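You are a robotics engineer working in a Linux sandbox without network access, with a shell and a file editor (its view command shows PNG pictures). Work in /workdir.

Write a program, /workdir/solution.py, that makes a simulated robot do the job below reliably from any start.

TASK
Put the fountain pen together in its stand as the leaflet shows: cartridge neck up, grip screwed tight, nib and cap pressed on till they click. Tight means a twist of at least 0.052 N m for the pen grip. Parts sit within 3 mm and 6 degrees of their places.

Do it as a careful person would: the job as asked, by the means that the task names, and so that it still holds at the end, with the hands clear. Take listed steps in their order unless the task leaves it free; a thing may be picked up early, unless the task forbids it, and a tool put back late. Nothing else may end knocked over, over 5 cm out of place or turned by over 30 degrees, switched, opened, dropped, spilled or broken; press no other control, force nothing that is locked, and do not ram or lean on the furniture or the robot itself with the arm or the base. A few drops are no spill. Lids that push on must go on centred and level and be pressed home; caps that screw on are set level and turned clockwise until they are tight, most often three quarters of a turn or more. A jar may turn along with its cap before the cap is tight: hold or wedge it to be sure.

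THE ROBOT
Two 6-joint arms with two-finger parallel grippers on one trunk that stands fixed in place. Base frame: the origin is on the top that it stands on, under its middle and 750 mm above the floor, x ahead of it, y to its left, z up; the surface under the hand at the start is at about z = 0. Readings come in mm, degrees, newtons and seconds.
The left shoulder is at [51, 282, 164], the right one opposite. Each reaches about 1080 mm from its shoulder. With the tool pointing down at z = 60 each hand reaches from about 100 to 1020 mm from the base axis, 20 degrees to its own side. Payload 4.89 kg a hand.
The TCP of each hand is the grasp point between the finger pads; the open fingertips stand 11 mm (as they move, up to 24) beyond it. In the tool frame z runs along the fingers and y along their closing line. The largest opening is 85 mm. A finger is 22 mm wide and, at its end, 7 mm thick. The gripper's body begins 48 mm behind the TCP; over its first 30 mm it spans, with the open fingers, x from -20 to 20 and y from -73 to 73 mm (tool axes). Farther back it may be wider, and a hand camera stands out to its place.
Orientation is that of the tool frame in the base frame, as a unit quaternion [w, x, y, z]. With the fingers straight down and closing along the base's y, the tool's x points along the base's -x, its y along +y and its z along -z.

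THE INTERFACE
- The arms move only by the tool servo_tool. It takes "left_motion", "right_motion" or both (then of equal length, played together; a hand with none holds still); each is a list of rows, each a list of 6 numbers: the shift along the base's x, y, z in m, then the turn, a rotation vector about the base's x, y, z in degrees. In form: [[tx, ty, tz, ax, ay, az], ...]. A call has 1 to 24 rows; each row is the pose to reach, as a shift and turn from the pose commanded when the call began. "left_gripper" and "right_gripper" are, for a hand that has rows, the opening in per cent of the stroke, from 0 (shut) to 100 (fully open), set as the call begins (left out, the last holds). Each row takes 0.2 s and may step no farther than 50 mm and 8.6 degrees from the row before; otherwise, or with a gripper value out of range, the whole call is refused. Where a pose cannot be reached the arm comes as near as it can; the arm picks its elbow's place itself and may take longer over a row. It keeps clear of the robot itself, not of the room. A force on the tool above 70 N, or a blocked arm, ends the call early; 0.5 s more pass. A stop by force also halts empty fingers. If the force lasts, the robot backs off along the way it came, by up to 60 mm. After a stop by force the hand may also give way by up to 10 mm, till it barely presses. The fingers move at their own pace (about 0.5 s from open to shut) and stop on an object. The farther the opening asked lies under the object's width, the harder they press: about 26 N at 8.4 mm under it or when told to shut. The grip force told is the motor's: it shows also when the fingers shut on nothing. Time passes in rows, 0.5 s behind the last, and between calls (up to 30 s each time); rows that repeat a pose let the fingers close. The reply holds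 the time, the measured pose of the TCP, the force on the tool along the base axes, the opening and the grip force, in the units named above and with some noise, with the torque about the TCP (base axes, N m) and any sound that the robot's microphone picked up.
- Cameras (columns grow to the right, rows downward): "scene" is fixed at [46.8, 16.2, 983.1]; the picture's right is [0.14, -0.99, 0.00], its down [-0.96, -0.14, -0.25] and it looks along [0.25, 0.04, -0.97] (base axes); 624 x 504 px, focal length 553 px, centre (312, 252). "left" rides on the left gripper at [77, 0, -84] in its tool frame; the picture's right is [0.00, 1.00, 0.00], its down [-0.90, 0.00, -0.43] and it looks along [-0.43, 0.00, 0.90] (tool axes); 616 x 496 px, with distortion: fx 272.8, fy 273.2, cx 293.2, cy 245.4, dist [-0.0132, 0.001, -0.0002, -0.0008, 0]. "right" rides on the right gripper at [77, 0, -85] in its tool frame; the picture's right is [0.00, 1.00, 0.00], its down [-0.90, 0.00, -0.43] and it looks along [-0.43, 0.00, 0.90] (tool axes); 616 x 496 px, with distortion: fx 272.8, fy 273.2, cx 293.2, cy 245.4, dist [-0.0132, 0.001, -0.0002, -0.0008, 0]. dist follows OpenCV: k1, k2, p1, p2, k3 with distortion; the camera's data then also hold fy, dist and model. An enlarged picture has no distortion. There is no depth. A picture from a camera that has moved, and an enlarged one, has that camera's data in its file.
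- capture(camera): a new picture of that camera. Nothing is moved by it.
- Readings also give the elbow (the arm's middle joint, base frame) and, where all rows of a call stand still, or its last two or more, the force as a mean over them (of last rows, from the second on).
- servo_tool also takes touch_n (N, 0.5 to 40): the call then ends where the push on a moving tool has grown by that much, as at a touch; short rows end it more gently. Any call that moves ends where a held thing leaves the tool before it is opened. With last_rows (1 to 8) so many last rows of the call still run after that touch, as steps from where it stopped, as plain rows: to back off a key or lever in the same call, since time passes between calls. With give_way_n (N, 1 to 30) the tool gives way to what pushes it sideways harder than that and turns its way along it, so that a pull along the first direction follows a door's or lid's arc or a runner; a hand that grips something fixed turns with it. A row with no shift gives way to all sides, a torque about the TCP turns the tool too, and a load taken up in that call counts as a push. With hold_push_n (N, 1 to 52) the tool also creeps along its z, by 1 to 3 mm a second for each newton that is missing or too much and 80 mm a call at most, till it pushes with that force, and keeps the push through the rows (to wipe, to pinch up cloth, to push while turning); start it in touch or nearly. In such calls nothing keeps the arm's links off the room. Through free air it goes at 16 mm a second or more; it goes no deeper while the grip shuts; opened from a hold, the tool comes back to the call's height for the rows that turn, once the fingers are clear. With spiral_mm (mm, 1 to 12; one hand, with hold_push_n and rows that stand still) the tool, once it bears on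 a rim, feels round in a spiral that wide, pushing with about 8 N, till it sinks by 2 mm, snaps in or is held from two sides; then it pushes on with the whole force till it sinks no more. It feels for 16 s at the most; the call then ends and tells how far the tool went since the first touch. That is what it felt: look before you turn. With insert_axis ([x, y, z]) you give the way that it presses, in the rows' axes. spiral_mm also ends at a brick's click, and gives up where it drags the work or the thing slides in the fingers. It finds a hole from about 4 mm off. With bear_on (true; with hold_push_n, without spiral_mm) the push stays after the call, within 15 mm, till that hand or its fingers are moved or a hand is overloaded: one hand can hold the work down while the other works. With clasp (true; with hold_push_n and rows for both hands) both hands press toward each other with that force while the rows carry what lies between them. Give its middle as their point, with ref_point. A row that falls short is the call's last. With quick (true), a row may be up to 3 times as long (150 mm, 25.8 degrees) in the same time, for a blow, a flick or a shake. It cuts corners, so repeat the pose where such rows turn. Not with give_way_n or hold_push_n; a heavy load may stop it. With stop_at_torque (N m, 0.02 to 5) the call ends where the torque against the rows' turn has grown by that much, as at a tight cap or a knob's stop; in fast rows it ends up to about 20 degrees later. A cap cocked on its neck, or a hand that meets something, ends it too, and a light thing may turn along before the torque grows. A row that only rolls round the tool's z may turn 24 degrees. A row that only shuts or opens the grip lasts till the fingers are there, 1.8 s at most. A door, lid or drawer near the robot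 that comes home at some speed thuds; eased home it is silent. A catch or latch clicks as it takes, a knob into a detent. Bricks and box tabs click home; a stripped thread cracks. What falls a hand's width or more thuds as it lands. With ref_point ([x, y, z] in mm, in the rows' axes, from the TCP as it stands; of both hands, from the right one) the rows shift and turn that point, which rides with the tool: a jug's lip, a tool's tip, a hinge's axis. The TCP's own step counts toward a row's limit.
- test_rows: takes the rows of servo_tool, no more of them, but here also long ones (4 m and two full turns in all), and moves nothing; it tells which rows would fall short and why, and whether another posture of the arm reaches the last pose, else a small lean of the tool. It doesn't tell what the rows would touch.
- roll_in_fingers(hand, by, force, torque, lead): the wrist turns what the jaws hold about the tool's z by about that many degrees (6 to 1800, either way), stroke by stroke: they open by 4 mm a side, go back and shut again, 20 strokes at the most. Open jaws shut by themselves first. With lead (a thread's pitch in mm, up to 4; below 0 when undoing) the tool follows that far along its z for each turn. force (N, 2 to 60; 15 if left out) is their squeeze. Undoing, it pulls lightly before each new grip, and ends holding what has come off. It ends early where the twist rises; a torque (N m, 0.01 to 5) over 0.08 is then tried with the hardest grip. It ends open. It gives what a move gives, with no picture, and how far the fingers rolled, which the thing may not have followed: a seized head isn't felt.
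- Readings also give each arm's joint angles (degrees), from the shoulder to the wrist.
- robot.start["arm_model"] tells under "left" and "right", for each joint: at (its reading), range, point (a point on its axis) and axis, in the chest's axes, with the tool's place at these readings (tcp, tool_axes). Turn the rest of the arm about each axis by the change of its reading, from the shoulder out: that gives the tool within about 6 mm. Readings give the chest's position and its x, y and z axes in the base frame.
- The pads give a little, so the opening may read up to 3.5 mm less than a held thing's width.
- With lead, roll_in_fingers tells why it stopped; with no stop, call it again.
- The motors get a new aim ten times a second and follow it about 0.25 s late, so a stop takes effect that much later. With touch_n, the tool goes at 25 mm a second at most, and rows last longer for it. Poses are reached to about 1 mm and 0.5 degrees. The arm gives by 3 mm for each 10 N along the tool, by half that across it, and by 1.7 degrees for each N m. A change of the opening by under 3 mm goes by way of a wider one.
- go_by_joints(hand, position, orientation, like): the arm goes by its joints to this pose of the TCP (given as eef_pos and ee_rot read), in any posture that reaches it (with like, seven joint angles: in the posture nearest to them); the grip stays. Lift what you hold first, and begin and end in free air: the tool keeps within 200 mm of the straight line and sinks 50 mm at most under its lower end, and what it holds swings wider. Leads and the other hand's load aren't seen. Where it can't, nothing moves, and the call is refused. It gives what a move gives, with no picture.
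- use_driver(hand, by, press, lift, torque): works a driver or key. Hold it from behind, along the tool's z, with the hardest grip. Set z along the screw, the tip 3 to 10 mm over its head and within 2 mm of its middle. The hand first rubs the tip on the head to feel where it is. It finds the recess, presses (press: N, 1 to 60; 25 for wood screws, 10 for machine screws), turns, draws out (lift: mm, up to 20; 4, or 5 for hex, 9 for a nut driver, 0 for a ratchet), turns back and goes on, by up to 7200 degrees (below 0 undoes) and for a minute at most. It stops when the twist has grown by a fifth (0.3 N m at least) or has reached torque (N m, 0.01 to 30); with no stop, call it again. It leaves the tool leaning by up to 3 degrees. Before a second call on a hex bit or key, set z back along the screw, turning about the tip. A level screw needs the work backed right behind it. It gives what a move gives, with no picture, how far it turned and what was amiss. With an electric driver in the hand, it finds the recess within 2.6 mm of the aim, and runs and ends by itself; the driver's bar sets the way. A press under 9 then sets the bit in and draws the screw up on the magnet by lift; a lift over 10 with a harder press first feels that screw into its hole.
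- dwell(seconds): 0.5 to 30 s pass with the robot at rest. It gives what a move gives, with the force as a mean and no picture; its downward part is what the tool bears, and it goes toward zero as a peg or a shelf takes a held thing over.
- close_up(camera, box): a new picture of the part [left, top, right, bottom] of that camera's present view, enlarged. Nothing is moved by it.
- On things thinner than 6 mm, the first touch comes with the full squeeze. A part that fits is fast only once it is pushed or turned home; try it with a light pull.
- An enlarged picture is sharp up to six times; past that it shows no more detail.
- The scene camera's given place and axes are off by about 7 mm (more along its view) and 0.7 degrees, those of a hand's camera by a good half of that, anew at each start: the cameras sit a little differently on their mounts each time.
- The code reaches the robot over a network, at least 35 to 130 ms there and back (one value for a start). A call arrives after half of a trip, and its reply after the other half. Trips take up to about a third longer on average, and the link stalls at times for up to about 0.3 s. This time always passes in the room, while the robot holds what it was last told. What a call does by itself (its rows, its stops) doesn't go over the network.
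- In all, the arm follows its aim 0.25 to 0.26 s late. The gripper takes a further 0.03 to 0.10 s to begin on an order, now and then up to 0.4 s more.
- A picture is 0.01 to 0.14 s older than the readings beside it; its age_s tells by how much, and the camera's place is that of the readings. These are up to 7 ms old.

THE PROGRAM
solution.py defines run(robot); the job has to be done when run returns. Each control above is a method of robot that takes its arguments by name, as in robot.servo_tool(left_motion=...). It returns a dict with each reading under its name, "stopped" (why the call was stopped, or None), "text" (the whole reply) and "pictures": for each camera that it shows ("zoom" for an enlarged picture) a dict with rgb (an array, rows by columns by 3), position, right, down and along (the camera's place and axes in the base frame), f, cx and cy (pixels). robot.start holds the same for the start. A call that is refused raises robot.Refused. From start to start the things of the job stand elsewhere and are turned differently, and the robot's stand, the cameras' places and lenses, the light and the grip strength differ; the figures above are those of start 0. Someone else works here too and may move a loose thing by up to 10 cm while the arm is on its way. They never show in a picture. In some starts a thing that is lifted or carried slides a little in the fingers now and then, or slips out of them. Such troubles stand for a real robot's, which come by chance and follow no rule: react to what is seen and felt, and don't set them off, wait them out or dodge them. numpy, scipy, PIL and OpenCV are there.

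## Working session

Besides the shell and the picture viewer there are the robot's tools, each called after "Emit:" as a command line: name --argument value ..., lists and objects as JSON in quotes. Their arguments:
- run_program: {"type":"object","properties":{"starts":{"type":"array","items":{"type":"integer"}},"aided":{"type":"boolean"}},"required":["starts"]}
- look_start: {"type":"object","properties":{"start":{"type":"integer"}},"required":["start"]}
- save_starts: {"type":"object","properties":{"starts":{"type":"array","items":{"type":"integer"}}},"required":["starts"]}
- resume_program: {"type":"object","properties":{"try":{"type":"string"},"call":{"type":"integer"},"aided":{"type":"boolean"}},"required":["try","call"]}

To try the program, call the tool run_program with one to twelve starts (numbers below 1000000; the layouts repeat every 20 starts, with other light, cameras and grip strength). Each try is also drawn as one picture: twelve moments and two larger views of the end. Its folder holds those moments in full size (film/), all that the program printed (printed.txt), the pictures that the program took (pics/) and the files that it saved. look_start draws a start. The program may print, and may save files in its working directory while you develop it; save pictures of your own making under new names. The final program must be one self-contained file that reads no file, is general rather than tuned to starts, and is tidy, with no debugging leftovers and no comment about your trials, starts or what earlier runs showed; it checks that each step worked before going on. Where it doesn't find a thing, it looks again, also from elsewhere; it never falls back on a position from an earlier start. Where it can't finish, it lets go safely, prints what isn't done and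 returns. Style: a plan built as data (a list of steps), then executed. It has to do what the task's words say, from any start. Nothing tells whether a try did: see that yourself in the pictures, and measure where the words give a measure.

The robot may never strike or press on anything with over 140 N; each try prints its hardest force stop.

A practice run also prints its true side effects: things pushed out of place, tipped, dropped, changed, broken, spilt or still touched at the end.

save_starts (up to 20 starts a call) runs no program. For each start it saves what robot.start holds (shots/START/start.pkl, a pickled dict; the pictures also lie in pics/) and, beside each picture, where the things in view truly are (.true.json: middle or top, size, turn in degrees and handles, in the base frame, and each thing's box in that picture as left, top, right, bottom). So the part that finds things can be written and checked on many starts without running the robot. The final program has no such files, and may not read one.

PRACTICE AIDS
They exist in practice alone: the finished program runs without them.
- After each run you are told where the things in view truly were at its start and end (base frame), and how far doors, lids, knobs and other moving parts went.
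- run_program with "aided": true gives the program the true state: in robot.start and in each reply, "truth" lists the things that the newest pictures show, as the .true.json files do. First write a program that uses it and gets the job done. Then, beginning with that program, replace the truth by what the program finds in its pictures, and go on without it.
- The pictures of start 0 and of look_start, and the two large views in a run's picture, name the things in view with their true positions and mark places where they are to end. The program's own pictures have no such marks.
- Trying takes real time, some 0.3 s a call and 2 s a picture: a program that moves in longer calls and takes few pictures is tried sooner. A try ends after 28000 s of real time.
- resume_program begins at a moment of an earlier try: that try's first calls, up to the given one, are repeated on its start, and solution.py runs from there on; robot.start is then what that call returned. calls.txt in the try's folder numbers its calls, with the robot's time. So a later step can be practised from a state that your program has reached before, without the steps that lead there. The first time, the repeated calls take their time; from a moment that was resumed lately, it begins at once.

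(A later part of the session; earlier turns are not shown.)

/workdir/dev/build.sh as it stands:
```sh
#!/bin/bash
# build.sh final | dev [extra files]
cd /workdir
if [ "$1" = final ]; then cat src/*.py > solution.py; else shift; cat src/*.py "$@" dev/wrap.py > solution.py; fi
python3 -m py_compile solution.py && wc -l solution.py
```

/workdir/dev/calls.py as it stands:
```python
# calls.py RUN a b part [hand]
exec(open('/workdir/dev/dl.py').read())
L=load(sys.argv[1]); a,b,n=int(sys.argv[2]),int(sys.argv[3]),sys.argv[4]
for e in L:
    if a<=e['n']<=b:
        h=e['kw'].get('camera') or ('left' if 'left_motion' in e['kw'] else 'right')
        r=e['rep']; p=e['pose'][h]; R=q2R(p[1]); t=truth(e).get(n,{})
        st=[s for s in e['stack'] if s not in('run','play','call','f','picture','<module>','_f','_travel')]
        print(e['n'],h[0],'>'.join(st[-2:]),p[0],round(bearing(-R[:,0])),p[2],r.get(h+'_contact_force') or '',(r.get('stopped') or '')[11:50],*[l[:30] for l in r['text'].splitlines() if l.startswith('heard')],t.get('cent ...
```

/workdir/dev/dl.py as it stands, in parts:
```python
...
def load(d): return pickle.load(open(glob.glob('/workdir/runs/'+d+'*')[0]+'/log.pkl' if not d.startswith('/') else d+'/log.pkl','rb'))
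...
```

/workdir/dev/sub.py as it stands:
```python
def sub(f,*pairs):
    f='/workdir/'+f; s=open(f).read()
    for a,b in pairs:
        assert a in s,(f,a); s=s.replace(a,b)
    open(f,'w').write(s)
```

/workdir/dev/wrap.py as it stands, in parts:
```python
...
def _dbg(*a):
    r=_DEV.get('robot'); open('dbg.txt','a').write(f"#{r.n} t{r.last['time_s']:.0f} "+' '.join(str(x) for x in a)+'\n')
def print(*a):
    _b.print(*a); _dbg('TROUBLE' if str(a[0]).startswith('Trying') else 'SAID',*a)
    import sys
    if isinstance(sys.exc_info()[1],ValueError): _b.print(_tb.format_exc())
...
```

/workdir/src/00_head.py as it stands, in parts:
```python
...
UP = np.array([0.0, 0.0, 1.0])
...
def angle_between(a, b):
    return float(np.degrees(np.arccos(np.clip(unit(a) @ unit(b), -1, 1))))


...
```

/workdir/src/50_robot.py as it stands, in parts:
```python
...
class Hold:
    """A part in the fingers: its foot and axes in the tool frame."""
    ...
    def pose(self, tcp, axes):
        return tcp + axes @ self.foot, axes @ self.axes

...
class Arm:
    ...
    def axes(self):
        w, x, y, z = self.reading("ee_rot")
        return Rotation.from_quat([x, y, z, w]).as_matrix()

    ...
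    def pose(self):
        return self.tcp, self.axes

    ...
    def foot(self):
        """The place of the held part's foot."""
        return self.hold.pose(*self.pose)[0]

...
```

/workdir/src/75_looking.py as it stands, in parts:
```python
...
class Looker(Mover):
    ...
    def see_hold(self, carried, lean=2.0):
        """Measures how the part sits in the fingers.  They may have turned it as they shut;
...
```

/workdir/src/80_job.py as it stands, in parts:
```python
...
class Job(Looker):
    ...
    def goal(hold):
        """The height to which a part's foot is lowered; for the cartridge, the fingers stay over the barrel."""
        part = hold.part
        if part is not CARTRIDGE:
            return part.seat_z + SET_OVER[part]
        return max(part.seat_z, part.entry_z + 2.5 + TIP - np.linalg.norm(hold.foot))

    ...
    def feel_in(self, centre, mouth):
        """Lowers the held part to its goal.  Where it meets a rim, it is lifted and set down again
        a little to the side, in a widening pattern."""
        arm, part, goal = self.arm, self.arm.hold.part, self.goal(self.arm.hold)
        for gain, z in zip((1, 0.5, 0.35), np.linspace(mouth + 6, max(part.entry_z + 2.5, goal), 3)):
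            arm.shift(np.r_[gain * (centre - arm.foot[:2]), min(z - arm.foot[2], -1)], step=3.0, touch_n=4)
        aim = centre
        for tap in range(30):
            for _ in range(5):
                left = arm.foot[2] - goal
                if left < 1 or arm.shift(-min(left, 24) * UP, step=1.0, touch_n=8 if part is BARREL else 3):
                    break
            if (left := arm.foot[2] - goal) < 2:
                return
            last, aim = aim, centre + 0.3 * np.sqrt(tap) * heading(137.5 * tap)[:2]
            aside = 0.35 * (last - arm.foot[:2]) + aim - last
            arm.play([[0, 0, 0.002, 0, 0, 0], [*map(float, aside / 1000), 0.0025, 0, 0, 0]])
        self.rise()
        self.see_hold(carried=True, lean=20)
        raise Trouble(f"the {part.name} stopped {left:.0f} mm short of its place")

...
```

```bash
cd /workdir; cat src/00_head.py src/40_things.py src/50_robot.py
```

```text
"""Puts the fountain pen together in its stand.

The hand cameras find the stand, the rack, the parts and the leaflet, and are calibrated on the
stand's outline.  PLAN lists the leaflet's steps; each is carried out by whichever arm has room for
it, checked by sight and feel, and tried again if it did not work.
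Lengths are in mm, angles in degrees, places in the base frame.
"""
import contextlib
import copy
import itertools
from collections import Counter
from dataclasses import dataclass, field

import cv2
import numpy as np
from scipy.optimize import least_squares
from scipy.spatial.transform import Rotation

HANDS = ("left", "right")
UP = np.array([0.0, 0.0, 1.0])


class Trouble(Exception):
    """A step did not work; the message says what was seen or felt."""


class Missed(Trouble):
    """Something is not where it was last seen."""


class NoWay(Trouble):
    """An arm cannot get to a pose."""


FAILURES = (Trouble, ValueError)    # the latter comes from a fit that has no solution


def unit(v):
    v = np.asarray(v, float)
    return v / np.maximum(np.linalg.norm(v, axis=-1, keepdims=True), 1e-9)


def wrap(angle, period=360.0):
    return (angle + period / 2) % period - period / 2


def heading(angle):
    """The level unit vector(s) at this angle from the base's x."""
    a = np.radians(angle)
    return np.stack([np.cos(a), np.sin(a), np.zeros_like(a)], axis=-1)


def bearing(v):
    return float(np.degrees(np.arctan2(v[1], v[0])))


def turn(vector):
    """The rotation matrix of a rotation vector."""
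    return Rotation.from_rotvec(vector, degrees=True).as_matrix()


def axes_from(y, z):
    return np.stack([np.cross(y, z), y, z], axis=-1)


def turn_between(start, end):
    """The rotation vector that takes the axes `start` to the axes `end`."""
    return Rotation.from_matrix(end @ start.T).as_rotvec(degrees=True)


def angle_between(a, b):
    return float(np.degrees(np.arccos(np.clip(unit(a) @ unit(b), -1, 1))))


def level_distance(a, b):
    return float(np.hypot(a[0] - b[0], a[1] - b[1]))


# ---------------------------------------------------------------- the things of the job

STAND_TOP, RACK_TOP, RACK_LENGTH, RACK_WIDTH, PEG_TOP = 30.0, 20.0, 230.0, 60.0, 34.0
LEAFLET_WIDTH, LEAFLET_DEPTH, LEAFLET_TOP, LEAFLET_LEAN, LEAFLET_COLUMN = 420.0, 193.0, 265.0, 27.0, 102.0
LEAFLET_STANDS = ((-154, 196), (-53, 166), (48, 166), (150, 164), (-159, 23), (-56, 23), (47, 33), (149, 63))


def outline(*corners):
    return tuple(zip(corners, corners[1:] + corners[:1]))


STAND = Shape(((0, 41.85), (29.5, 41.85)), rims=((29.5, 41.85),), hexagon=True)
RACK = Shape(((0, 0), (RACK_TOP, 0)), lines=outline(*[
    (u * RACK_LENGTH / 2, v * RACK_WIDTH / 2, RACK_TOP) for u, v in ((1, 1), (-1, 1), (-1, -1), (1, -1))]))


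@dataclass(frozen=True, eq=False)
class Part:
    name: str
    shape: Shape
    radius: float       # of the room it takes
    width: float        # between the pads
    hold: float         # the TCP's height over its foot when it is held
    slot: float         # its place along the rack
    rack_z: float       # its foot's height in the rack,
    entry_z: float      # where it enters the stand or pen,
    seat_z: float       # and in the finished pen


BARREL = Part(
    "barrel", radius=8.7, width=15.0, hold=57.0, slot=-90, rack_z=5, entry_z=30, seat_z=5,
    shape=Shape(((0, 6.6), (1.6, 7.45), (66, 7.45)), rims=((0, 6.6), (1.6, 7.45), (65.7, 7.4)), bores=((66, 5.5),),
                flanks=((1.6, 66),), hexagon=True))
CARTRIDGE = Part(
    "cartridge", radius=3.6, width=7.2, hold=76.0, slot=45, rack_z=5, entry_z=71, seat_z=9,
    shape=Shape(((0, 3.55), (64, 3.55), (68, 2.2), (72, 2.2)), rims=((0, 3.55), (64, 3.55), (72, 2.2)),
                flanks=((0, 64), (68, 72))))
GRIP = Part(
    "grip", radius=7.5, width=12.0, hold=42.0, slot=-45, rack_z=13, entry_z=81, seat_z=64,
    shape=Shape(((0, 4.8), (6.7, 4.8), (6.8, 7.4), (11, 7.4), (11.1, 5.7), (28, 5.7), (30, 5.9), (37, 5.9)),
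                rims=((8, 7.4), (10.6, 7.4), (37, 5.9)), bores=((37, 3.3),), flanks=((7, 11), (12, 37))))
BLADE_RIBS = (((2.95, -1.0, 21.5), (3.6, -0.75, 29.3), (0.15, -0.95, 40)),
              ((1.3, -2.55, 21.5), (1.8, -3.1, 29.3), (0.15, -1.05, 40)))
NIB = Part(
    "nib", radius=4.5, width=9.1, hold=37.5, slot=90, rack_z=8, entry_z=101, seat_z=89,
    shape=Shape(((0, 2.55), (11.9, 2.55), (12, 4.45), (20.4, 4.45), (20.5, 2.3), (30, 2.3), (35, 0.5), (40, 0.1)),
                rims=((0, 2.55), (12.1, 4.45), (20.4, 4.45)), flanks=((0, 11.9), (12, 20.4)),
                lines=tuple(np.multiply(rib[k:k + 2], (side, 1, 1))
                            for rib in BLADE_RIBS for k in (0, 1) for side in (1, -1))))
CAP = Part(
    "cap", radius=10.6, width=17.3, hold=60.0, slot=0, rack_z=20, entry_z=101, seat_z=75,
    shape=Shape(((0, 8.55), (58.8, 8.55), (61, 6.95)), flanks=((0, 58.8),),
                rims=((0, 8.55), (2, 8.6), (5.1, 8.6), (58.8, 8.55), (61, 6.95)),
                lines=tuple(((x, -10.0, 20), (x, -10.0, 56)) for x in (-2.1, 2.1))))
PARTS = (BARREL, CARTRIDGE, GRIP, NIB, CAP)


def leaflet_points(values, across, slant):
    """Places on the leaflet's leaning board, for leaflets at (x, y, yaw)."""
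    origin, axes = standing(0)(values)
    lean = np.radians(LEAFLET_LEAN)
    local = np.column_stack([across, slant * np.sin(lean) - LEAFLET_DEPTH / 2, slant * np.cos(lean)])
    return origin[..., None, :] + np.einsum("...ij,kj->...ki", axes, local)



# ---------------------------------------------------------------- moving, feeling, looking

class Link:
    """The robot's controls, with the newest readings and whether a click has been heard."""

    def __init__(self, robot):
        self.robot, self.readings, self.clicked = robot, dict(robot.start), False

    def call(self, control, **arguments):
        try:
            reply = getattr(self.robot, control)(**arguments)
        except self.robot.Refused as refusal:
            raise Trouble(f"{control} was refused: {refusal}") from refusal
        self.readings.update({name: value for name, value in reply.items() if name != "pictures"})
        self.clicked |= any(line.startswith("heard") and ("snap" in line or "click" in line)
                            for line in reply["text"].splitlines())
        return reply

    def picture(self, camera, window):
        return self.call("close_up", camera=camera, box=[float(edge) for edge in window])["pictures"]["zoom"]


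@dataclass
class Hold:
    """A part in the fingers: its foot and axes in the tool frame."""
    part: Part
    foot: np.ndarray
    axes: np.ndarray

    @classmethod
    def of(cls, part, pose, tcp, tool):
        return cls(part, (pose[0] - tcp) @ tool, tool.T @ pose[1])

    @property
    def width(self):
        """What lies between the pads: the part's width, or its length if it is held by its ends."""
        return self.part.shape.length if abs(self.axes[1, 2]) > 0.7 else self.part.width

    def balls(self):
        part = self.part
        ends = [self.foot + height * self.axes[:, 2] for height in (part.radius, part.shape.length - part.radius)]
        return beads(*ends, part.radius)

    def pose(self, tcp, axes):
        return tcp + axes @ self.foot, axes @ self.axes

    def tool_for(self, origin, axes):
        """The tool's pose(s) with the part at this pose or these poses."""
        tool = axes @ self.axes.T
        return origin - tool @ self.foot, tool


class Arm:
    """One arm with its gripper and hand camera."""

    def __init__(self, link, hand):
        self.link, self.hand, self.mount, self.hold = link, hand, Mount(), None
        self.gripped = 0.0  # the opening when the fingers shut on the held part
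        self.misses = []    # poses that it has fallen short of
        lens = link.robot.start["pictures"][hand]
        self.f, self.centre = lens["f"], np.array([lens["cx"], lens["cy"]])
        self.size = np.array(lens["rgb"].shape[1::-1])

    def reading(self, name):
        return np.array(self.link.readings[f"{self.hand}_{name}"], float)

    @property
    def tcp(self):
        return self.reading("eef_pos")

    @property
    def axes(self):
        w, x, y, z = self.reading("ee_rot")
        return Rotation.from_quat([x, y, z, w]).as_matrix()

    @property
    def pose(self):
        return self.tcp, self.axes

    @property
    def opening(self):
        return float(self.reading("gripper_width"))

    @property
    def foot(self):
        """The place of the held part's foot."""
        return self.hold.pose(*self.pose)[0]

    @property
    def wrist_roll(self):
        return float(roll_of(self.hand, *self.pose))

    def rows_to(self, places, axes):
        tcp, now = self.pose
        return [[*map(float, (place - tcp) / 1000), *map(float, turn_between(now, then))]
                for place, then in zip(places, axes)]

    def play(self, rows, opening=None, **options):
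        """Runs rows; tells why they were stopped, if they were."""
        if opening is not None:
            options[f"{self.hand}_gripper"] = float(np.clip(opening / 0.85, 0, 100))
        stopped = self.link.call("servo_tool", **{f"{self.hand}_motion": rows}, **options)["stopped"]
        if self.hold and (self.opening < self.gripped - 3.2 or "left the" in (stopped or "")):
            name, self.hold = self.hold.part.name, None
            raise Trouble(f"the {name} has slipped out of the fingers")
        return stopped

    def fell_short(self, tcp, axes):
        self.misses.append((tcp, axes))
        return NoWay(f"the {self.hand} arm cannot get to {np.round(tcp)}")

    def follow(self, way, step=40.0, opening=None):
        """Goes through these poses on straight ways."""
        legs = [sweep(self.hand, a, b, step) for a, b in zip([self.pose] + way, way)]
        places, axes = (np.concatenate([leg[k][1:] for leg in legs]) for k in (0, 1))
        for first in range(0, len(places), 21):
            rows = self.rows_to(places[first:first + 21], axes[first:first + 21])
            if self.play(rows + rows[-1:], opening) or np.linalg.norm(self.tcp - places[first + len(rows) - 1]) > 8:
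                raise self.fell_short(*way[-1])

    def shift(self, by, step=40.0, **options):
        """Moves by a vector without turning; tells why it was stopped, if it was."""
        count = int(np.clip(np.ceil(np.linalg.norm(by) / step), 1, 24))
        return self.play([[*map(float, np.asarray(by) * (i + 1) / count / 1000), 0.0, 0.0, 0.0]
                          for i in range(count)], **options)

    def settle(self, tcp, tolerance=0.45):
        """Nudges the TCP until it reads as at this place; the joints stick, so each stop scatters."""
        for attempt in range(8):
            error = tcp - self.tcp
            if np.hypot(*error[:2]) < tolerance + 0.04 * attempt and abs(error[2]) < 0.9:
                return
            self.shift(error * (0.8 if attempt == 0 else 0.5))
        if np.linalg.norm(tcp - self.tcp) > 2:
            raise self.fell_short(tcp, self.axes)

    def roll(self, by, step, **options):
        """Turns about the tool's z, clockwise from above; tells why it was stopped, if it was."""
        count = int(np.ceil(abs(by) / step))
        return self.play([[0.0, 0.0, 0.0, *map(float, self.axes[:, 2] * by * (i + 1) / count)]
                          for i in range(count)], **options)

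    def twist(self, count):
        """The mean of some readings of the torque that works against a clockwise turn."""
        readings = []
        for _ in range(count):
            self.link.call("dwell", seconds=0.5)
            readings.append(-self.reading("wrist_torque") @ self.axes[:, 2])
        return float(np.mean(readings))

    def set_opening(self, opening):
        self.play([[0.0] * 6] * 3, opening)

    def look(self, point=None, radius=None):
        """A picture of what lies within `radius` of `point`, or of the camera's whole field."""
        window = [0, 0, *self.size]
        if point is not None:
            tcp, axes = self.pose
            local = (point - tcp - axes @ CAMERA_PLACE) @ axes @ CAMERA_AXES - self.mount.error[:3]
            depth = max(local[2], 20.0)
            half = self.size / self.size[1] * np.clip(self.f * radius / depth, self.size[1] / 12, self.size[1] / 2)
            middle = np.clip(self.centre + self.f * local[:2] / depth, half, self.size - half)
            window = [*(middle - half), *(middle + half)]
        opening = self.opening
        return View(self.link.picture(self.hand, window), self.mount, self.pose,
                    [body(lambda points: in_gripper(points, opening), *self.pose)])

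    def balls(self):
        """The arm, the hand and what it holds as balls in the base frame."""
        tcp, axes = self.pose
        hand = np.vstack([hand_balls(self.opening)] + ([self.hold.balls()] if self.hold else []))
        return np.vstack([np.column_stack([tcp + hand[:, :3] @ axes.T, hand[:, 3]])]
                         + [beads(*link) for link in arm_links(self.hand, tcp, axes[:, 2])[1]])
```

```bash
cd /workdir; python3 dev/calls.py 032_start57 36 56 barrel; cat runs/032_start57/dbg.txt | head -30; cat > /tmp/taps.py <<'E'
exec(open('/workdir/dev/dl.py').read())
import glob,os
for d in sorted(glob.glob('/workdir/runs/03[1-3]_*')):
    if not os.path.isdir(d) or not os.path.exists(d+'/log.pkl'): continue
    L=load(os.path.basename(d)); out=[];n=0;inside=False
    for e in L:
        st=e['stack']
        if 'feel_in' in st:
            inside=True
            if [s for s in st if s not in('play','call','f')][-1]=='feel_in': n+=1
        elif inside: out.append(n); n=0; inside=False
    print(os.path.basename(d),out)
E
python3 /tmp/taps.py
```

```text
36 r rise>follow [106.4, -48.3, 152.8] 123 15.4 [0.1, 0.6, -0.9]  [106.0, -48.0, 130.0] 0 -85.0
37 r travel>follow [160.6, 79.5, 153.1] 82 15.4 [-0.3, 0.4, -0.6]  [161.0, 80.0, 130.0] 0 -127.0
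38 r see_stand>look [160.6, 79.5, 153.1] 82 15.4   [161.0, 80.0, 130.0] 0 -127.0
39 r see_hold>look [160.6, 79.5, 153.1] 82 15.4   [161.0, 80.0, 130.0] 0 -127.0
40 r put_in>follow [159.7, 79.0, 94.8] 79 15.4 [-0.8, 0.4, -0.6]  [160.0, 79.0, 72.0] 0 -130.0
41 r feel_in>shift [159.5, 80.0, 92.3] 79 15.4 [-0.6, 0.1, 0.1]  [160.0, 81.0, 69.0] 0 -130.0
42 r feel_in>shift [159.5, 80.0, 91.1] 79 15.4 [0.0, -1.3, -0.1]  [160.0, 81.0, 68.0] 0 -130.0
43 r feel_in>shift [159.7, 79.1, 89.0] 79 15.4 [-0.6, -0.2, 1.0]  [160.0, 80.0, 66.0] 0 -130.0
44 r feel_in>shift [159.5, 78.6, 82.0] 79 15.4 [-0.4, -0.3, 0.5] row 12 (right hand): the force on the t [161.0, 87.0, 56.0] 15 -129.0
45 r put_in>feel_in [159.4, 78.8, 84.8] 79 15.4 [-0.5, -0.2, -1.2]  [161.0, 87.0, 59.0] 15 -129.0
46 r feel_in>shift [159.3, 79.1, 82.4] 79 15.4 [0.8, 0.1, 0.2] row 5 (right hand): the force on the to [161.0, 87.0, 56.0] 15 -129.0
47 r put_in>feel_in [159.2, 80.2, 83.9] 79 15.4 [1.4, -2.9, 0.4]  [161.0, 88.0, 58.0] 15 -129.0
48 r feel_in>shift [159.5, 79.6, 82.3] 79 15.4 [0.0, -1.3, 0.3] row 7 (right hand): the force on the to [161.0, 88.0, 56.0] 15 -129.0
49 r put_in>feel_in [159.4, 80.3, 84.6] 79 15.4 [-0.4, 0.0, 0.5]  [161.0, 89.0, 59.0] 15 -129.0
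50 r feel_in>shift [159.3, 79.8, 82.1] 79 15.4 [0.3, 0.5, 0.3] row 7 (right hand): the force on the to [161.0, 88.0, 56.0] 15 -129.0
51 r put_in>feel_in [159.1, 79.9, 84.2] 79 15.4 [0.4, -0.6, 0.3]  [161.0, 88.0, 58.0] 15 -129.0
52 r feel_in>shift [159.3, 79.7, 81.8] 79 15.4 [-0.7, -0.7, 0.5] row 7 (right hand): the force on the to [161.0, 88.0, 56.0] 15 -129.0
53 r put_in>feel_in [159.2, 79.9, 84.1] 79 15.4 [-0.5, -0.3, -0.3]  [161.0, 88.0, 58.0] 15 -129.0
54 r feel_in>shift [159.0, 80.1, 81.8] 79 15.4 [0.5, -0.1, 0.3] row 6 (right hand): the force on the to [161.0, 88.0, 56.0] 15 -129.0
55 r put_in>feel_in [159.7, 79.6, 84.2] 79 15.4 [-3.7, 0.4, -0.5]  [161.0, 88.0, 58.0] 15 -129.0
56 r feel_in>shift [159.2, 80.0, 81.9] 79 15.4 [-0.1, 0.3, 0.7] row 6 (right hand): the force on the to [161.0, 88.0, 56.0] 15 -129.0
#24 t50 fit_standing grip [108.6, -91.6, 13.0] [0.0, -0.0, 1.0] 0.13
#26 t53 fit_standing grip [111.8, 170.0, 0.0] [-0.0, 0.0, 1.0] 0.91
#28 t58 fit_standing barrel [106.2, -47.9, 5.0] [0.0, 0.0, 1.0] 0.96
#32 t63 fit_standing barrel [106.2, -47.8, 5.0] [0.0, 0.0, 1.0] 0.75
#34 t67 see_hold barrel False True [-0.7, -0.0, 56.5] [-0.0, -0.0, -1.0]
#39 t73 see_hold barrel True True [-0.0, -0.0, 56.5] [0.0, -0.01, -1.0]
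#103 t170 TROUBLE Trying to stand the barrel in the stand: the barrel stopped 20 mm short of its place.
#114 t188 fit_standing barrel [243.2, -26.3, 0.0] [0.0, -0.0, 1.0] 0.23
#114 t188 TROUBLE Trying to stand the barrel in the stand: the barrel is not where it was.
#125 t207 fit_standing barrel [102.9, -47.4, 5.0] [0.0, 0.0, 1.0] 0.09
#128 t210 height_in_pen barrel None
#137 t236 fit_standing barrel [243.2, -31.3, 0.0] [-0.0, 0.0, 1.0] 0.14
#137 t236 fit_lying barrel [287.1, 12.5, 7.6] [-0.71, -0.7, -0.0] 0.78
#141 t248 look_at_ends barrel [240.5, -34.2, 6.4] [0.7, 0.71, 0.01] 0.87
#141 t248 choose_grasp barrel right 15.0 [-1.0, -0.0, -0.0]
#158 t294 choose_grasp barrel right 15.0 [-0.71, 0.0, -0.71]
#179 t346 fit_standing barrel [229.7, -27.4, 0.0] [0.0, -0.0, 1.0] 0.98
#183 t352 fit_standing barrel [230.4, -27.6, -0.0] [-0.0, -0.0, 1.0] 0.84
#188 t357 see_hold barrel False True [0.2, -0.4, 57.8] [-0.0, -0.0, -1.0]
#193 t363 see_hold barrel True True [0.5, -0.7, 57.8] [-0.0, -0.0, -1.0]
#205 t380 height_in_pen barrel -0.9
#207 t385 fit_standing cartridge [118.6, -182.5, 5.0] [0.0, -0.0, 1.0] 0.84
#211 t389 fit_standing cartridge [118.7, -182.7, 5.0] [0.0, -0.0, 1.0] 0.78
#215 t393 see_hold cartridge False True [0.0, 0.2, 75.7] [0.0, -0.01, -1.0]
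#220 t400 fit_standing barrel [160.4, 79.8, 4.1] [0.0, -0.0, 1.0] 0.97
#221 t400 see_hold cartridge True True [-0.8, -0.2, 75.7] [0.01, -0.0, -1.0]
#233 t422 height_in_pen cartridge -1.4
#235 t428 fit_standing grip [111.8, 169.6, 0.0] [0.0, -0.0, 1.0] 0.87
#239 t433 fit_standing grip [112.1, 169.6, -0.0] [0.0, -0.0, 1.0] 0.8
#242 t436 see_hold grip False True [0.2, -0.6, 41.7] [-0.0, -0.0, -1.0]
031_start44 [0, 0, 0, 0, 0]
031_start46 [0, 0, 0, 0, 3]
031_start47 [0, 0, 0, 0, 0]
031_start48 [0, 0, 0, 0, 0]
031_start49 [0, 0, 0, 0, 1]
031_start50 [0, 0, 0, 0, 1]
031_start51 [0, 0, 0, 0, 4]
031_start52 [0, 0, 0, 0, 0]
031_start53 [0, 0, 0, 0, 1]
031_start54 [0, 0, 0, 0, 0]
031_start55 [0, 0, 0, 0, 0]
031_start56 [0, 0, 0, 0, 2]
032_start57 [30, 0, 0, 0, 0, 0]
032_start58 [1, 0, 1, 0, 0]
032_start59 [0, 0, 0, 0, 0]
032_start60 [0, 0, 0, 0, 0]
032_start61 [0, 0, 0, 0, 0]
032_start62 [1, 0, 0, 0, 0]
032_start63 [0, 0, 0, 0, 0]
032_start64 [0, 0, 0, 0, 0]
032_start65 [0, 0, 0, 0, 0]
032_start66 [0, 0, 0, 0, 0]
032_start67 [0, 0, 0, 0, 0]
032_start68 [0, 0, 0, 0, 0]
033_start57 [1, 0, 0, 0, 0]
033_start62 [0, 0, 0, 0, 1]
033_start69 [0, 0, 0, 0, 0]
033_start70 [0, 0, 0, 0, 12]
033_start71 [0, 0, 0, 0, 3]
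033_start72 [2, 0, 0, 0, 0]
033_start73 [0, 0, 0, 0, 0]
033_start74 [0, 0, 0, 0, 0]
033_start75 [0, 0, 0, 0, 1]
033_start76 [0, 0, 0, 0, 0]
033_start77 []
033_start78 [0, 0, 0, 0, 0]
```

```bash
cd /workdir; python3 - <<'E'
exec(open('/workdir/dev/sub.py').read())
sub('src/80_job.py',
('''        arm, part, goal = self.arm, self.arm.hold.part, self.goal(self.arm.hold)
        for gain, z in zip((1, 0.5, 0.35), np.linspace(mouth + 6, max(part.entry_z + 2.5, goal), 3)):
''','''        arm, part, goal = self.arm, self.arm.hold.part, self.goal(self.arm.hold)
        for gain, z in zip((1, 0.5, 0.35), np.linspace(mouth + 6, max(part.entry_z + 2.5, goal), 3)):
'''),
('''                left = arm.foot[2] - goal
''','''                left = arm.foot[2] - self.goal(arm.hold)
'''),
('''            if (left := arm.foot[2] - goal) < 2:
                return
''','''            if (left := arm.foot[2] - self.goal(arm.hold)) < 2:
                return
            if tap % 9 == 2:    # it may have slid or tipped in the fingers
                self.see_hold(carried=True, lean=20)
                if angle_between(arm.hold.pose(*arm.pose)[1][:, 2], UP) > 6:
                    break
'''))
E
cat src/60_bench.py src/70_moving.py; cat dev/x6.py dev/x7.py | head -80
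```

```text
# ---------------------------------------------------------------- what is known of the table

def box(origin, axes, length, width, height):
    """The corners of a box that stands on this origin."""
    return origin + grid([-length / 2, length / 2], [-width / 2, width / 2], [0, height]) @ axes.T


class Bench:
    """Where things were last seen.  Leaflet, stand and rack are (x, y, yaw); parts are (foot, axes)."""

    def __init__(self):
        self.leaflet = self.stand = self.rack = None
        self.racked = [part for part in PARTS if part is not GRIP]
        self.loose = {}     # parts on the table
        self.in_pen = {}    # parts that have been put in, with their turn against the stand and height over their seat
        self.stale = True   # whether something has been missed where it was
        self.lost_near = None   # where a part went missing

    def pose_of(self, part):
        if part in self.in_pen:
            spin, height = self.in_pen[part]
            return standing(part.seat_z + height)(self.stand + [0, 0, spin])
        return self.slot_of(part) if part in self.racked and self.rack is not None else self.loose.get(part)

    def slot_of(self, part):
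        origin, axes = standing(part.rack_z)(self.rack)
        return origin + part.slot * axes[:, 0], axes

    def placed(self, without=None):
        return [(part, *self.pose_of(part)) for part in PARTS if part is not without and self.pose_of(part) is not None]

    def note(self, part, pose):
        """Takes in where a part has just been seen."""
        if part in self.racked:
            self.rack[:2] += (pose[0] - self.slot_of(part)[0])[:2]
        elif part in self.loose:
            self.loose[part] = pose

    def forget(self, part):
        self.loose.pop(part, None)
        self.in_pen.pop(part, None)
        self.racked = [other for other in self.racked if other is not part]

    def mouth(self):
        """The height of the top of the stand or of the pen in it."""
        return max([STAND_TOP] + [part.seat_z + part.shape.length for part in self.in_pen])

    def highest(self):
        """The height of the tallest thing that the hand has to pass over."""
        unseen = GRIP.shape.length if self.lost_near is None else STAND_TOP + CARTRIDGE.shape.length
        return max([unseen] + [origin[2] + part.shape.length * axes[2, 2] for part, origin, axes in self.placed()])

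    def rack_block(self):
        return block(self.rack * [1, 1, 0], self.rack[2], RACK_LENGTH + 2, RACK_WIDTH + 2, RACK_TOP)

    def stand_block(self):
        return hexagon(self.stand * [1, 1, 0], self.stand[2], STAND.radius_at(0) + 1, STAND_TOP)

    def ground(self, points):
        """The height of the table, the rack or the stand at these places."""
        points = points * [1, 1, 0] + UP
        return np.maximum(RACK_TOP * (self.rack_block()(points) < 0), STAND_TOP * (self.stand_block()(points) < 0))

    def levels(self, place, reach):
        """The heights of the ground within reach of a place."""
        return np.unique(self.ground(place + grid(around(0, reach, reach / 3), around(0, reach, reach / 3), [0])))

    def is_free(self, part, fit):
        """Whether no other part is known to be where this one seems to be."""
        axis = np.linspace(fit.origin, fit.origin + part.shape.length * fit.axes[:, 2], 16)[2:-2]
        return all(cylinder(origin, axes[:, 2], other.shape.length, other.width / 2)(axis).min() > 1
                   for other, origin, axes in self.placed(part))

    def obstacles(self, without=()):
        if self.leaflet is None:
            return [block(np.array([500.0, 0, 0]), -90, 1400, 800, LEAFLET_TOP + 10)]
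        found = [block(self.leaflet * [1, 1, 0], self.leaflet[2], LEAFLET_WIDTH + 24, LEAFLET_DEPTH + 20,
                       LEAFLET_TOP + 10, LEAFLET_LEAN)]
        if self.rack is not None:
            found += [self.rack_block(), cylinder(self.rack * [1, 1, 0], UP, PEG_TOP, 5)]
        if self.stand is not None:
            found.append(self.stand_block())
        return found + [cylinder(origin, axes[:, 2], part.shape.length, part.radius)
                        for part, origin, axes in self.placed() if part not in without]

    def covers(self, without=None):
        """The bodies that may hide a part, the stand or the rack from a camera."""
        found = [below(-0.3)] + [body(part.shape.contains, origin, axes) for part, origin, axes in self.placed(without)]
        if without in self.racked:
            found.append(below(RACK_TOP - 0.3))
        return found + [below(STAND_TOP - 0.3)] * (without in self.in_pen)

    def leaflet_hull(self):
        across = np.array([-1, 1, 1, -1]) * (LEAFLET_WIDTH / 2 + 10)
        board = leaflet_points(self.leaflet, across, np.array([-8, -8, 305, 305]))
        return np.vstack([board, board * [1, 1, 0]])

    def holder_hulls(self):
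        """Points round the stand and round the rack."""
        ring = self.stand * [1, 1, 0] + 52 * heading(np.arange(0, 360, 30.0))
        return [np.vstack([ring, ring + STAND_TOP * UP]),
                box(*standing(0)(self.rack), RACK_LENGTH + 8, RACK_WIDTH + 8, RACK_TOP)]

    def part_hulls(self):
        return [box(origin, axes, 2 * part.radius + 6, 2 * part.radius + 6, part.shape.length + 3)
                for part, origin, axes in self.placed()]


# ---------------------------------------------------------------- getting about

ROOM = 2.0          # the least gap that the hand keeps from things
SPREAD = 16.0       # how much wider than a part the fingers open,
TIGHT_SPREAD = 9.0  # and where there is little room


class Mover:
    """Moves one arm at a time over the table, with the other one out of its way."""

    def __init__(self, robot):
        self.link, self.bench = Link(robot), Bench()
        self.arms = {hand: Arm(self.link, hand) for hand in HANDS}
        self.arm, self.parked = self.arms["left"], set()

    def gaps(self, hand, tcp, axes, opening, without=(), hold=None):
        """The clearance of poses of one arm; if it is not the one in use, once that one is parked."""
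        other = self.arms[HANDS[1 - HANDS.index(hand)]]
        place, tool = swung_out(other.hand, *PARKING[-1]) if other is self.arm else other.pose
        obstacles = [capsule(*link) for link in arm_links(other.hand, place, tool[:, 2])[1]]
        obstacles += [capsule(place, place - 100 * tool[:, 2], 110), *self.bench.obstacles(without)]
        return clearance(hand, tcp, axes, opening, obstacles, hold and hold.balls())

    def room(self, hand, tcp, axes, opening, without=(), hold=None):
        """The clearance of poses to choose from; none near a pose that the arm has fallen short of."""
        gaps = self.gaps(hand, tcp, axes, opening, without, hold)
        for place, tool in self.arms[hand].misses:
            gaps[(np.linalg.norm(tcp - place, axis=1) < 25) & (axes[..., 0] @ tool[:, 0] > 0.8)] = -99
        return gaps

    def travel(self, pose, opening=None):
        arm = self.arm
        width = max(arm.opening, opening or 0)
        way = find_route(arm.hand, arm.pose, pose,
                         lambda tcp, axes: self.gaps(arm.hand, tcp, axes, width, hold=arm.hold))
        if way is None:
            raise arm.fell_short(*pose)
        arm.follow(way[1:], step=25.0 if arm.hold else 40.0, opening=opening)

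    def lowest(self, tcp, axes):
        """The height of the lowest point of the hand, and of what it holds, at this pose."""
        balls = np.vstack([hand_balls(0)] + ([self.arm.hold.balls()] if self.arm.hold else []))
        return float(np.min(tcp[2] + balls[:, :3] @ axes[2] - balls[:, 3]))

    def over(self, tcp, axes):
        """This pose, lifted until the hand and what it holds are over all the parts."""
        return tcp + max(self.bench.highest() + 15 - self.lowest(tcp, axes), 0) * UP, axes

    def rise(self):
        """Lifts the hand straight up, slowly at first, until it is over all the parts."""
        arm = self.arm
        top, axes = self.over(*arm.pose)
        if top[2] - arm.tcp[2] > 35:
            arm.follow([(arm.tcp + 30 * UP, axes)], step=8.0)
            arm.follow([(top, axes)], step=25.0)
        elif top[2] - arm.tcp[2] > 1:
            arm.follow([(top, axes)], step=8.0)

    def switch_to(self, hand):
        """Parks the arm in use at its side and brings this one over the table."""
        arm = self.arm
        if arm.hand != hand and arm.hand not in self.parked:
            self.rise()
            swing = SIDE[arm.hand] * bearing(arm_plane(arm.hand, arm.tcp, arm.axes[:, 2])[0])
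            way = [swung_out(arm.hand, *stop) for stop in PARKING if stop[0] > min(swing, 60) - 15]
            self.travel(way[0])
            arm.follow(way[1:])
            self.parked.add(arm.hand)
        self.arm = self.arms[hand]
        if hand in self.parked:
            self.parked.remove(hand)
            self.arm.follow([swung_out(hand, *stop) for stop in PARKING[-2::-1]])

    def clear_the_view(self):
        for arm in self.arms.values():
            if arm.hand not in self.parked:
                arm.follow([(np.r_[arm.tcp[:2], HIGH], arm.axes)])
        self.switch_to("right")

    def hover_near(self, place, yaw=None, height=0):
        """Goes to where the camera looks down on this place, if it can toward `yaw`;
        tells whether there is room for that."""
        arm, yaws = self.arm, np.arange(-180, 180, 15.0)
        axes = np.array([pointing_down(way) for way in yaws])
        turns = abs(wrap(yaws - (bearing(-arm.axes[:, 0]) if yaw is None else yaw)))
        for ahead, extra in itertools.product((20, 60, -40), (5, 65)):
            tcp = np.r_[place[:2], self.over(np.zeros(3), axes[0])[0][2] + height + extra] + ahead * heading(yaws)
            gaps = self.room(arm.hand, tcp, axes, max(arm.opening, 30), hold=arm.hold)
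            if gaps.max() > 12:
                best = np.argmax(np.where(gaps > 12, np.minimum(gaps, 18) - turns / 15, -99))
                with contextlib.suppress(NoWay):
                    self.travel((tcp[best], axes[best]), opening=None if arm.hold else 30)
                    return True
        return False

# drops each part once on its way to the stand
_dropped=set(); _tr=Mover.travel
def _travel(s,pose,opening=None):
    arm=s.arm; st=[x.name for x in _tb.extract_stack()]
    if arm.hold and st[-2]=='put_in' and arm.hold.part not in _dropped:
        part=arm.hold.part; _dropped.add(part)
        S=s.link.robot.start; rng=np.random.default_rng(int(abs(S['left_eef_pos'][0]*10+S['right_eef_pos'][1]*100))+PARTS.index(part)+_SEED)
        f=rng.uniform(0,0.9); p=arm.tcp+f*(pose[0]-arm.tcp)
        with contextlib.suppress(NoWay): _tr(s,(p,arm.axes))
        d=unit(pose[0]-p)*0.02; _dbg('DROP',part.name,np.round(arm.foot)); arm.hold=None
        arm.play([[*map(float,d*(i+1)),0,0,0] for i in range(2)],opening=part.width+10)
        raise Trouble('(dropped)')
    return _tr(s,pose,opening)
Mover.travel=_travel; _SEED=3
# makes the beliefs wrong, as if things had been moved
_done=set(); _fetch=Job.fetch
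def _off(s,k):
    S=s.link.robot.start; rng=np.random.default_rng(int(abs(S['left_eef_pos'][0]*10+S['right_eef_pos'][1]*100))+k)
    return rng.uniform(15,95)*heading(rng.uniform(-80,80))*[1,1,0]+[0,0,rng.uniform(-15,15)]
def _f(s,part):
    b=s.bench; first=part not in _done; _done.add(part); d=_off(s,PARTS.index(part))
    if first and part in (CARTRIDGE,CAP): b.rack=b.rack+d; _dbg('MOVED rack',d)
    if first and part is GRIP: o,a=b.loose[GRIP]; b.loose[GRIP]=(o+d*[1,1,0],a); _dbg('MOVED grip',d)
    _fetch(s,part)
    if first and part in (BARREL,NIB): b.stand=b.stand+d; _dbg('MOVED stand',d)
Job.fetch=_f
```

```bash
cd /workdir; cat > dev/x9.py <<'E'
# makes the hold wrong before insertion, as if the part had slid
_fi=Job.feel_in
def _feel(s,centre,mouth):
    h=s.arm.hold; s.arm.hold=Hold(h.part,h.foot+7*h.axes[:,2],h.axes); _dbg('SLID',h.part.name)
    return _fi(s,centre,mouth)
Job.feel_in=_feel
E
dev/build.sh dev dev/x9.py
```

```text
1936 solution.py
```

Emit:
run_program --starts '[77,79,80,81]' --aided true

```text
start 77: the program ran to its end; ended at 641 s after 356 calls; force stops 0; side effects: none; picture: runs/034_start77/film.png
truly, at the start (base frame, mm): pen stand middle [160.0, 80.0, 15.0], turned 113.0 degrees; pen barrel middle [106.0, -48.0, 38.0], turned -85.0 degrees; pen grip middle [112.0, 170.0, 19.0], turned -60.0 degrees; pen cap middle [113.0, -137.0, 51.0], turned -85.0 degrees; fountain pen leaflet middle [400.0, 207.0, 133.0], turned -86.0 degrees
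truly, at the end (base frame, mm): pen stand middle [158.0, 80.0, 15.0], turned 110.0 degrees; pen barrel middle [224.0, -21.0, 33.0], turned -104.0 degrees; pen grip middle [112.0, 170.0, 19.0], turned -60.0 degrees; pen cap middle [113.0, -137.0, 51.0], turned -85.0 degrees
Trying to stand the barrel in the stand: the barrel stopped 5 mm short of its place.
Trying to stand the barrel in the stand: the barrel stopped 6 mm short of its place.
Trying to stand the barrel in the stand: the barrel has slipped out of the fingers.
Trying to stand the barrel in the stand: the barrel stopped 6 mm short of its place.
Trying to stand the barrel in the stand: the barrel stopped 7 mm short of its place.
Trying to stand the barrel in the stand: the barrel stopped 7 mm short of its place.
Trying to stand the barrel in the stand: the barrel stopped 4 mm short of its place.
Trying to stand the barrel in the stand: the barrel stopped 7 mm short of its place.
Trying to stand the barrel in the stand: the barrel stopped 6 mm short of its place.
Not done: stand the barrel in the stand; let go of the barrel and check it; put the cartridge into the barrel, neck up; let go of the cartridge and check it; set the grip on the barrel; screw the grip tight; let go of the grip and check it; set the nib into the grip; press the nib on till it clicks; let go of the nib and check it; set the cap over the nib; press the cap on till it clicks; let go of the cap and check it; take the hands clear.

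start 79: the program ran to its end; ended at 599 s after 351 calls; force stops 0; side effects: none; picture: runs/034_start79/film.png
truly, at the start (base frame, mm): pen stand middle [143.0, 46.0, 15.0], turned 13.0 degrees; pen barrel middle [137.0, -98.0, 38.0], turned -87.0 degrees; ink cartridge middle [144.0, -232.0, 41.0], turned -87.0 degrees; pen grip middle [135.0, -42.0, 19.0], turned -76.0 degrees; pen cap middle [141.0, -188.0, 51.0], turned -87.0 degrees; fountain pen leaflet middle [376.0, 149.0, 133.0], turned -100.0 degrees; pen parts rack middle [142.0, -188.0, 17.0], turned -87.0 degrees
truly, at the end (base frame, mm): pen stand middle [142.0, 50.0, 15.0], turned 10.0 degrees; pen barrel middle [230.0, -126.0, 33.0], turned -122.0 degrees; ink cartridge middle [144.0, -232.0, 41.0], turned -87.0 degrees; pen grip middle [135.0, -42.0, 19.0], turned -76.0 degrees; pen nib middle [146.0, -277.0, 28.0], turned -87.0 degrees; pen cap middle [141.0, -188.0, 51.0], turned -87.0 degrees
Trying to stand the barrel in the stand: the barrel stopped 7 mm short of its place.
Trying to stand the barrel in the stand: the barrel stopped 6 mm short of its place.
Trying to stand the barrel in the stand: the barrel stopped 7 mm short of its place.
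Trying to stand the barrel in the stand: the barrel stopped 6 mm short of its place.
Trying to stand the barrel in the stand: the barrel stopped 7 mm short of its place.
Trying to stand the barrel in the stand: the barrel stopped 7 mm short of its place.
Trying to stand the barrel in the stand: the barrel stopped 6 mm short of its place.
Trying to stand the barrel in the stand: the barrel stopped 6 mm short of its place.
Trying to stand the barrel in the stand: the barrel stopped 6 mm short of its place.
Not done: stand the barrel in the stand; let go of the barrel and check it; put the cartridge into the barrel, neck up; let go of the cartridge and check it; set the grip on the barrel; screw the grip tight; let go of the grip and check it; set the nib into the grip; press the nib on till it clicks; let go of the nib and check it; set the cap over the nib; press the cap on till it clicks; let go of the cap and check it; take the hands clear.

start 80: the program ran to its end; ended at 683 s after 414 calls; force stops 0; side effects: none; picture: runs/034_start80/film.png
truly, at the start (base frame, mm): pen stand middle [245.0, 182.0, 15.0], turned -38.0 degrees; pen barrel middle [264.0, 8.0, 38.0], turned -92.0 degrees; ink cartridge middle [260.0, -127.0, 41.0], turned -92.0 degrees; pen grip middle [337.0, 194.0, 19.0], turned -5.0 degrees; pen nib middle [258.0, -172.0, 28.0], turned -92.0 degrees; pen cap middle [260.0, -82.0, 51.0], turned -92.0 degrees; fountain pen leaflet middle [500.0, 205.0, 133.0], turned -81.0 degrees
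truly, at the end (base frame, mm): pen stand middle [245.0, 183.0, 15.0], turned -40.0 degrees; pen barrel middle [155.0, -1.0, 33.0], turned -82.0 degrees; ink cartridge middle [259.0, -127.0, 41.0], turned -92.0 degrees; pen grip middle [337.0, 194.0, 19.0], turned -5.0 degrees; pen nib middle [258.0, -172.0, 28.0], turned -92.0 degrees; pen cap middle [260.0, -82.0, 51.0], turned -92.0 degrees
Trying to stand the barrel in the stand: the barrel stopped 6 mm short of its place.
Trying to stand the barrel in the stand: the barrel stopped 6 mm short of its place.
Trying to stand the barrel in the stand: the barrel stopped 6 mm short of its place.
Trying to stand the barrel in the stand: the barrel stopped 6 mm short of its place.
Trying to stand the barrel in the stand: the barrel stopped 7 mm short of its place.
Trying to stand the barrel in the stand: the barrel stopped 7 mm short of its place.
Trying to stand the barrel in the stand: the barrel stopped 7 mm short of its place.
Trying to stand the barrel in the stand: the barrel stopped 17 mm short of its place.
Trying to stand the barrel in the stand: the barrel stopped 6 mm short of its place.
Not done: stand the barrel in the stand; let go of the barrel and check it; put the cartridge into the barrel, neck up; let go of the cartridge and check it; set the grip on the barrel; screw the grip tight; let go of the grip and check it; set the nib into the grip; press the nib on till it clicks; let go of the nib and check it; set the cap over the nib; press the cap on till it clicks; let go of the cap and check it; take the hands clear.

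start 81: the program ran to its end; ended at 599 s after 363 calls; force stops 0; side effects: none; picture: runs/034_start81/film.png
truly, at the start (base frame, mm): pen stand middle [126.0, 138.0, 15.0], turned 87.0 degrees; pen barrel middle [123.0, 8.0, 38.0], turned -88.0 degrees; pen grip middle [223.0, 24.0, 19.0], turned -51.0 degrees; pen cap middle [126.0, -82.0, 51.0], turned -88.0 degrees; fountain pen leaflet middle [387.0, 226.0, 133.0], turned -99.0 degrees; pen parts rack middle [126.0, -82.0, 17.0], turned -88.0 degrees
truly, at the end (base frame, mm): pen stand middle [124.0, 139.0, 15.0], turned 84.0 degrees; pen barrel middle [229.0, -50.0, 33.0], turned 138.0 degrees; pen grip middle [223.0, 24.0, 19.0], turned -51.0 degrees; pen cap middle [126.0, -82.0, 51.0], turned -88.0 degrees
Trying to stand the barrel in the stand: the barrel stopped 6 mm short of its place.
Trying to stand the barrel in the stand: the barrel stopped 7 mm short of its place.
Trying to stand the barrel in the stand: the barrel stopped 6 mm short of its place.
Trying to stand the barrel in the stand: the barrel stopped 7 mm short of its place.
Trying to stand the barrel in the stand: the barrel stopped 7 mm short of its place.
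Trying to stand the barrel in the stand: the barrel stopped 6 mm short of its place.
Trying to stand the barrel in the stand: the barrel stopped 7 mm short of its place.
Trying to stand the barrel in the stand: the barrel stopped 7 mm short of its place.
Trying to stand the barrel in the stand: the barrel stopped 6 mm short of its place.
Not done: stand the barrel in the stand; let go of the barrel and check it; put the cartridge into the barrel, neck up; let go of the cartridge and check it; set the grip on the barrel; screw the grip tight; let go of the grip and check it; set the nib into the grip; press the nib on till it clicks; let go of the nib and check it; set the cap over the nib; press the cap on till it clicks; let go of the cap and check it; take the hands clear.
```

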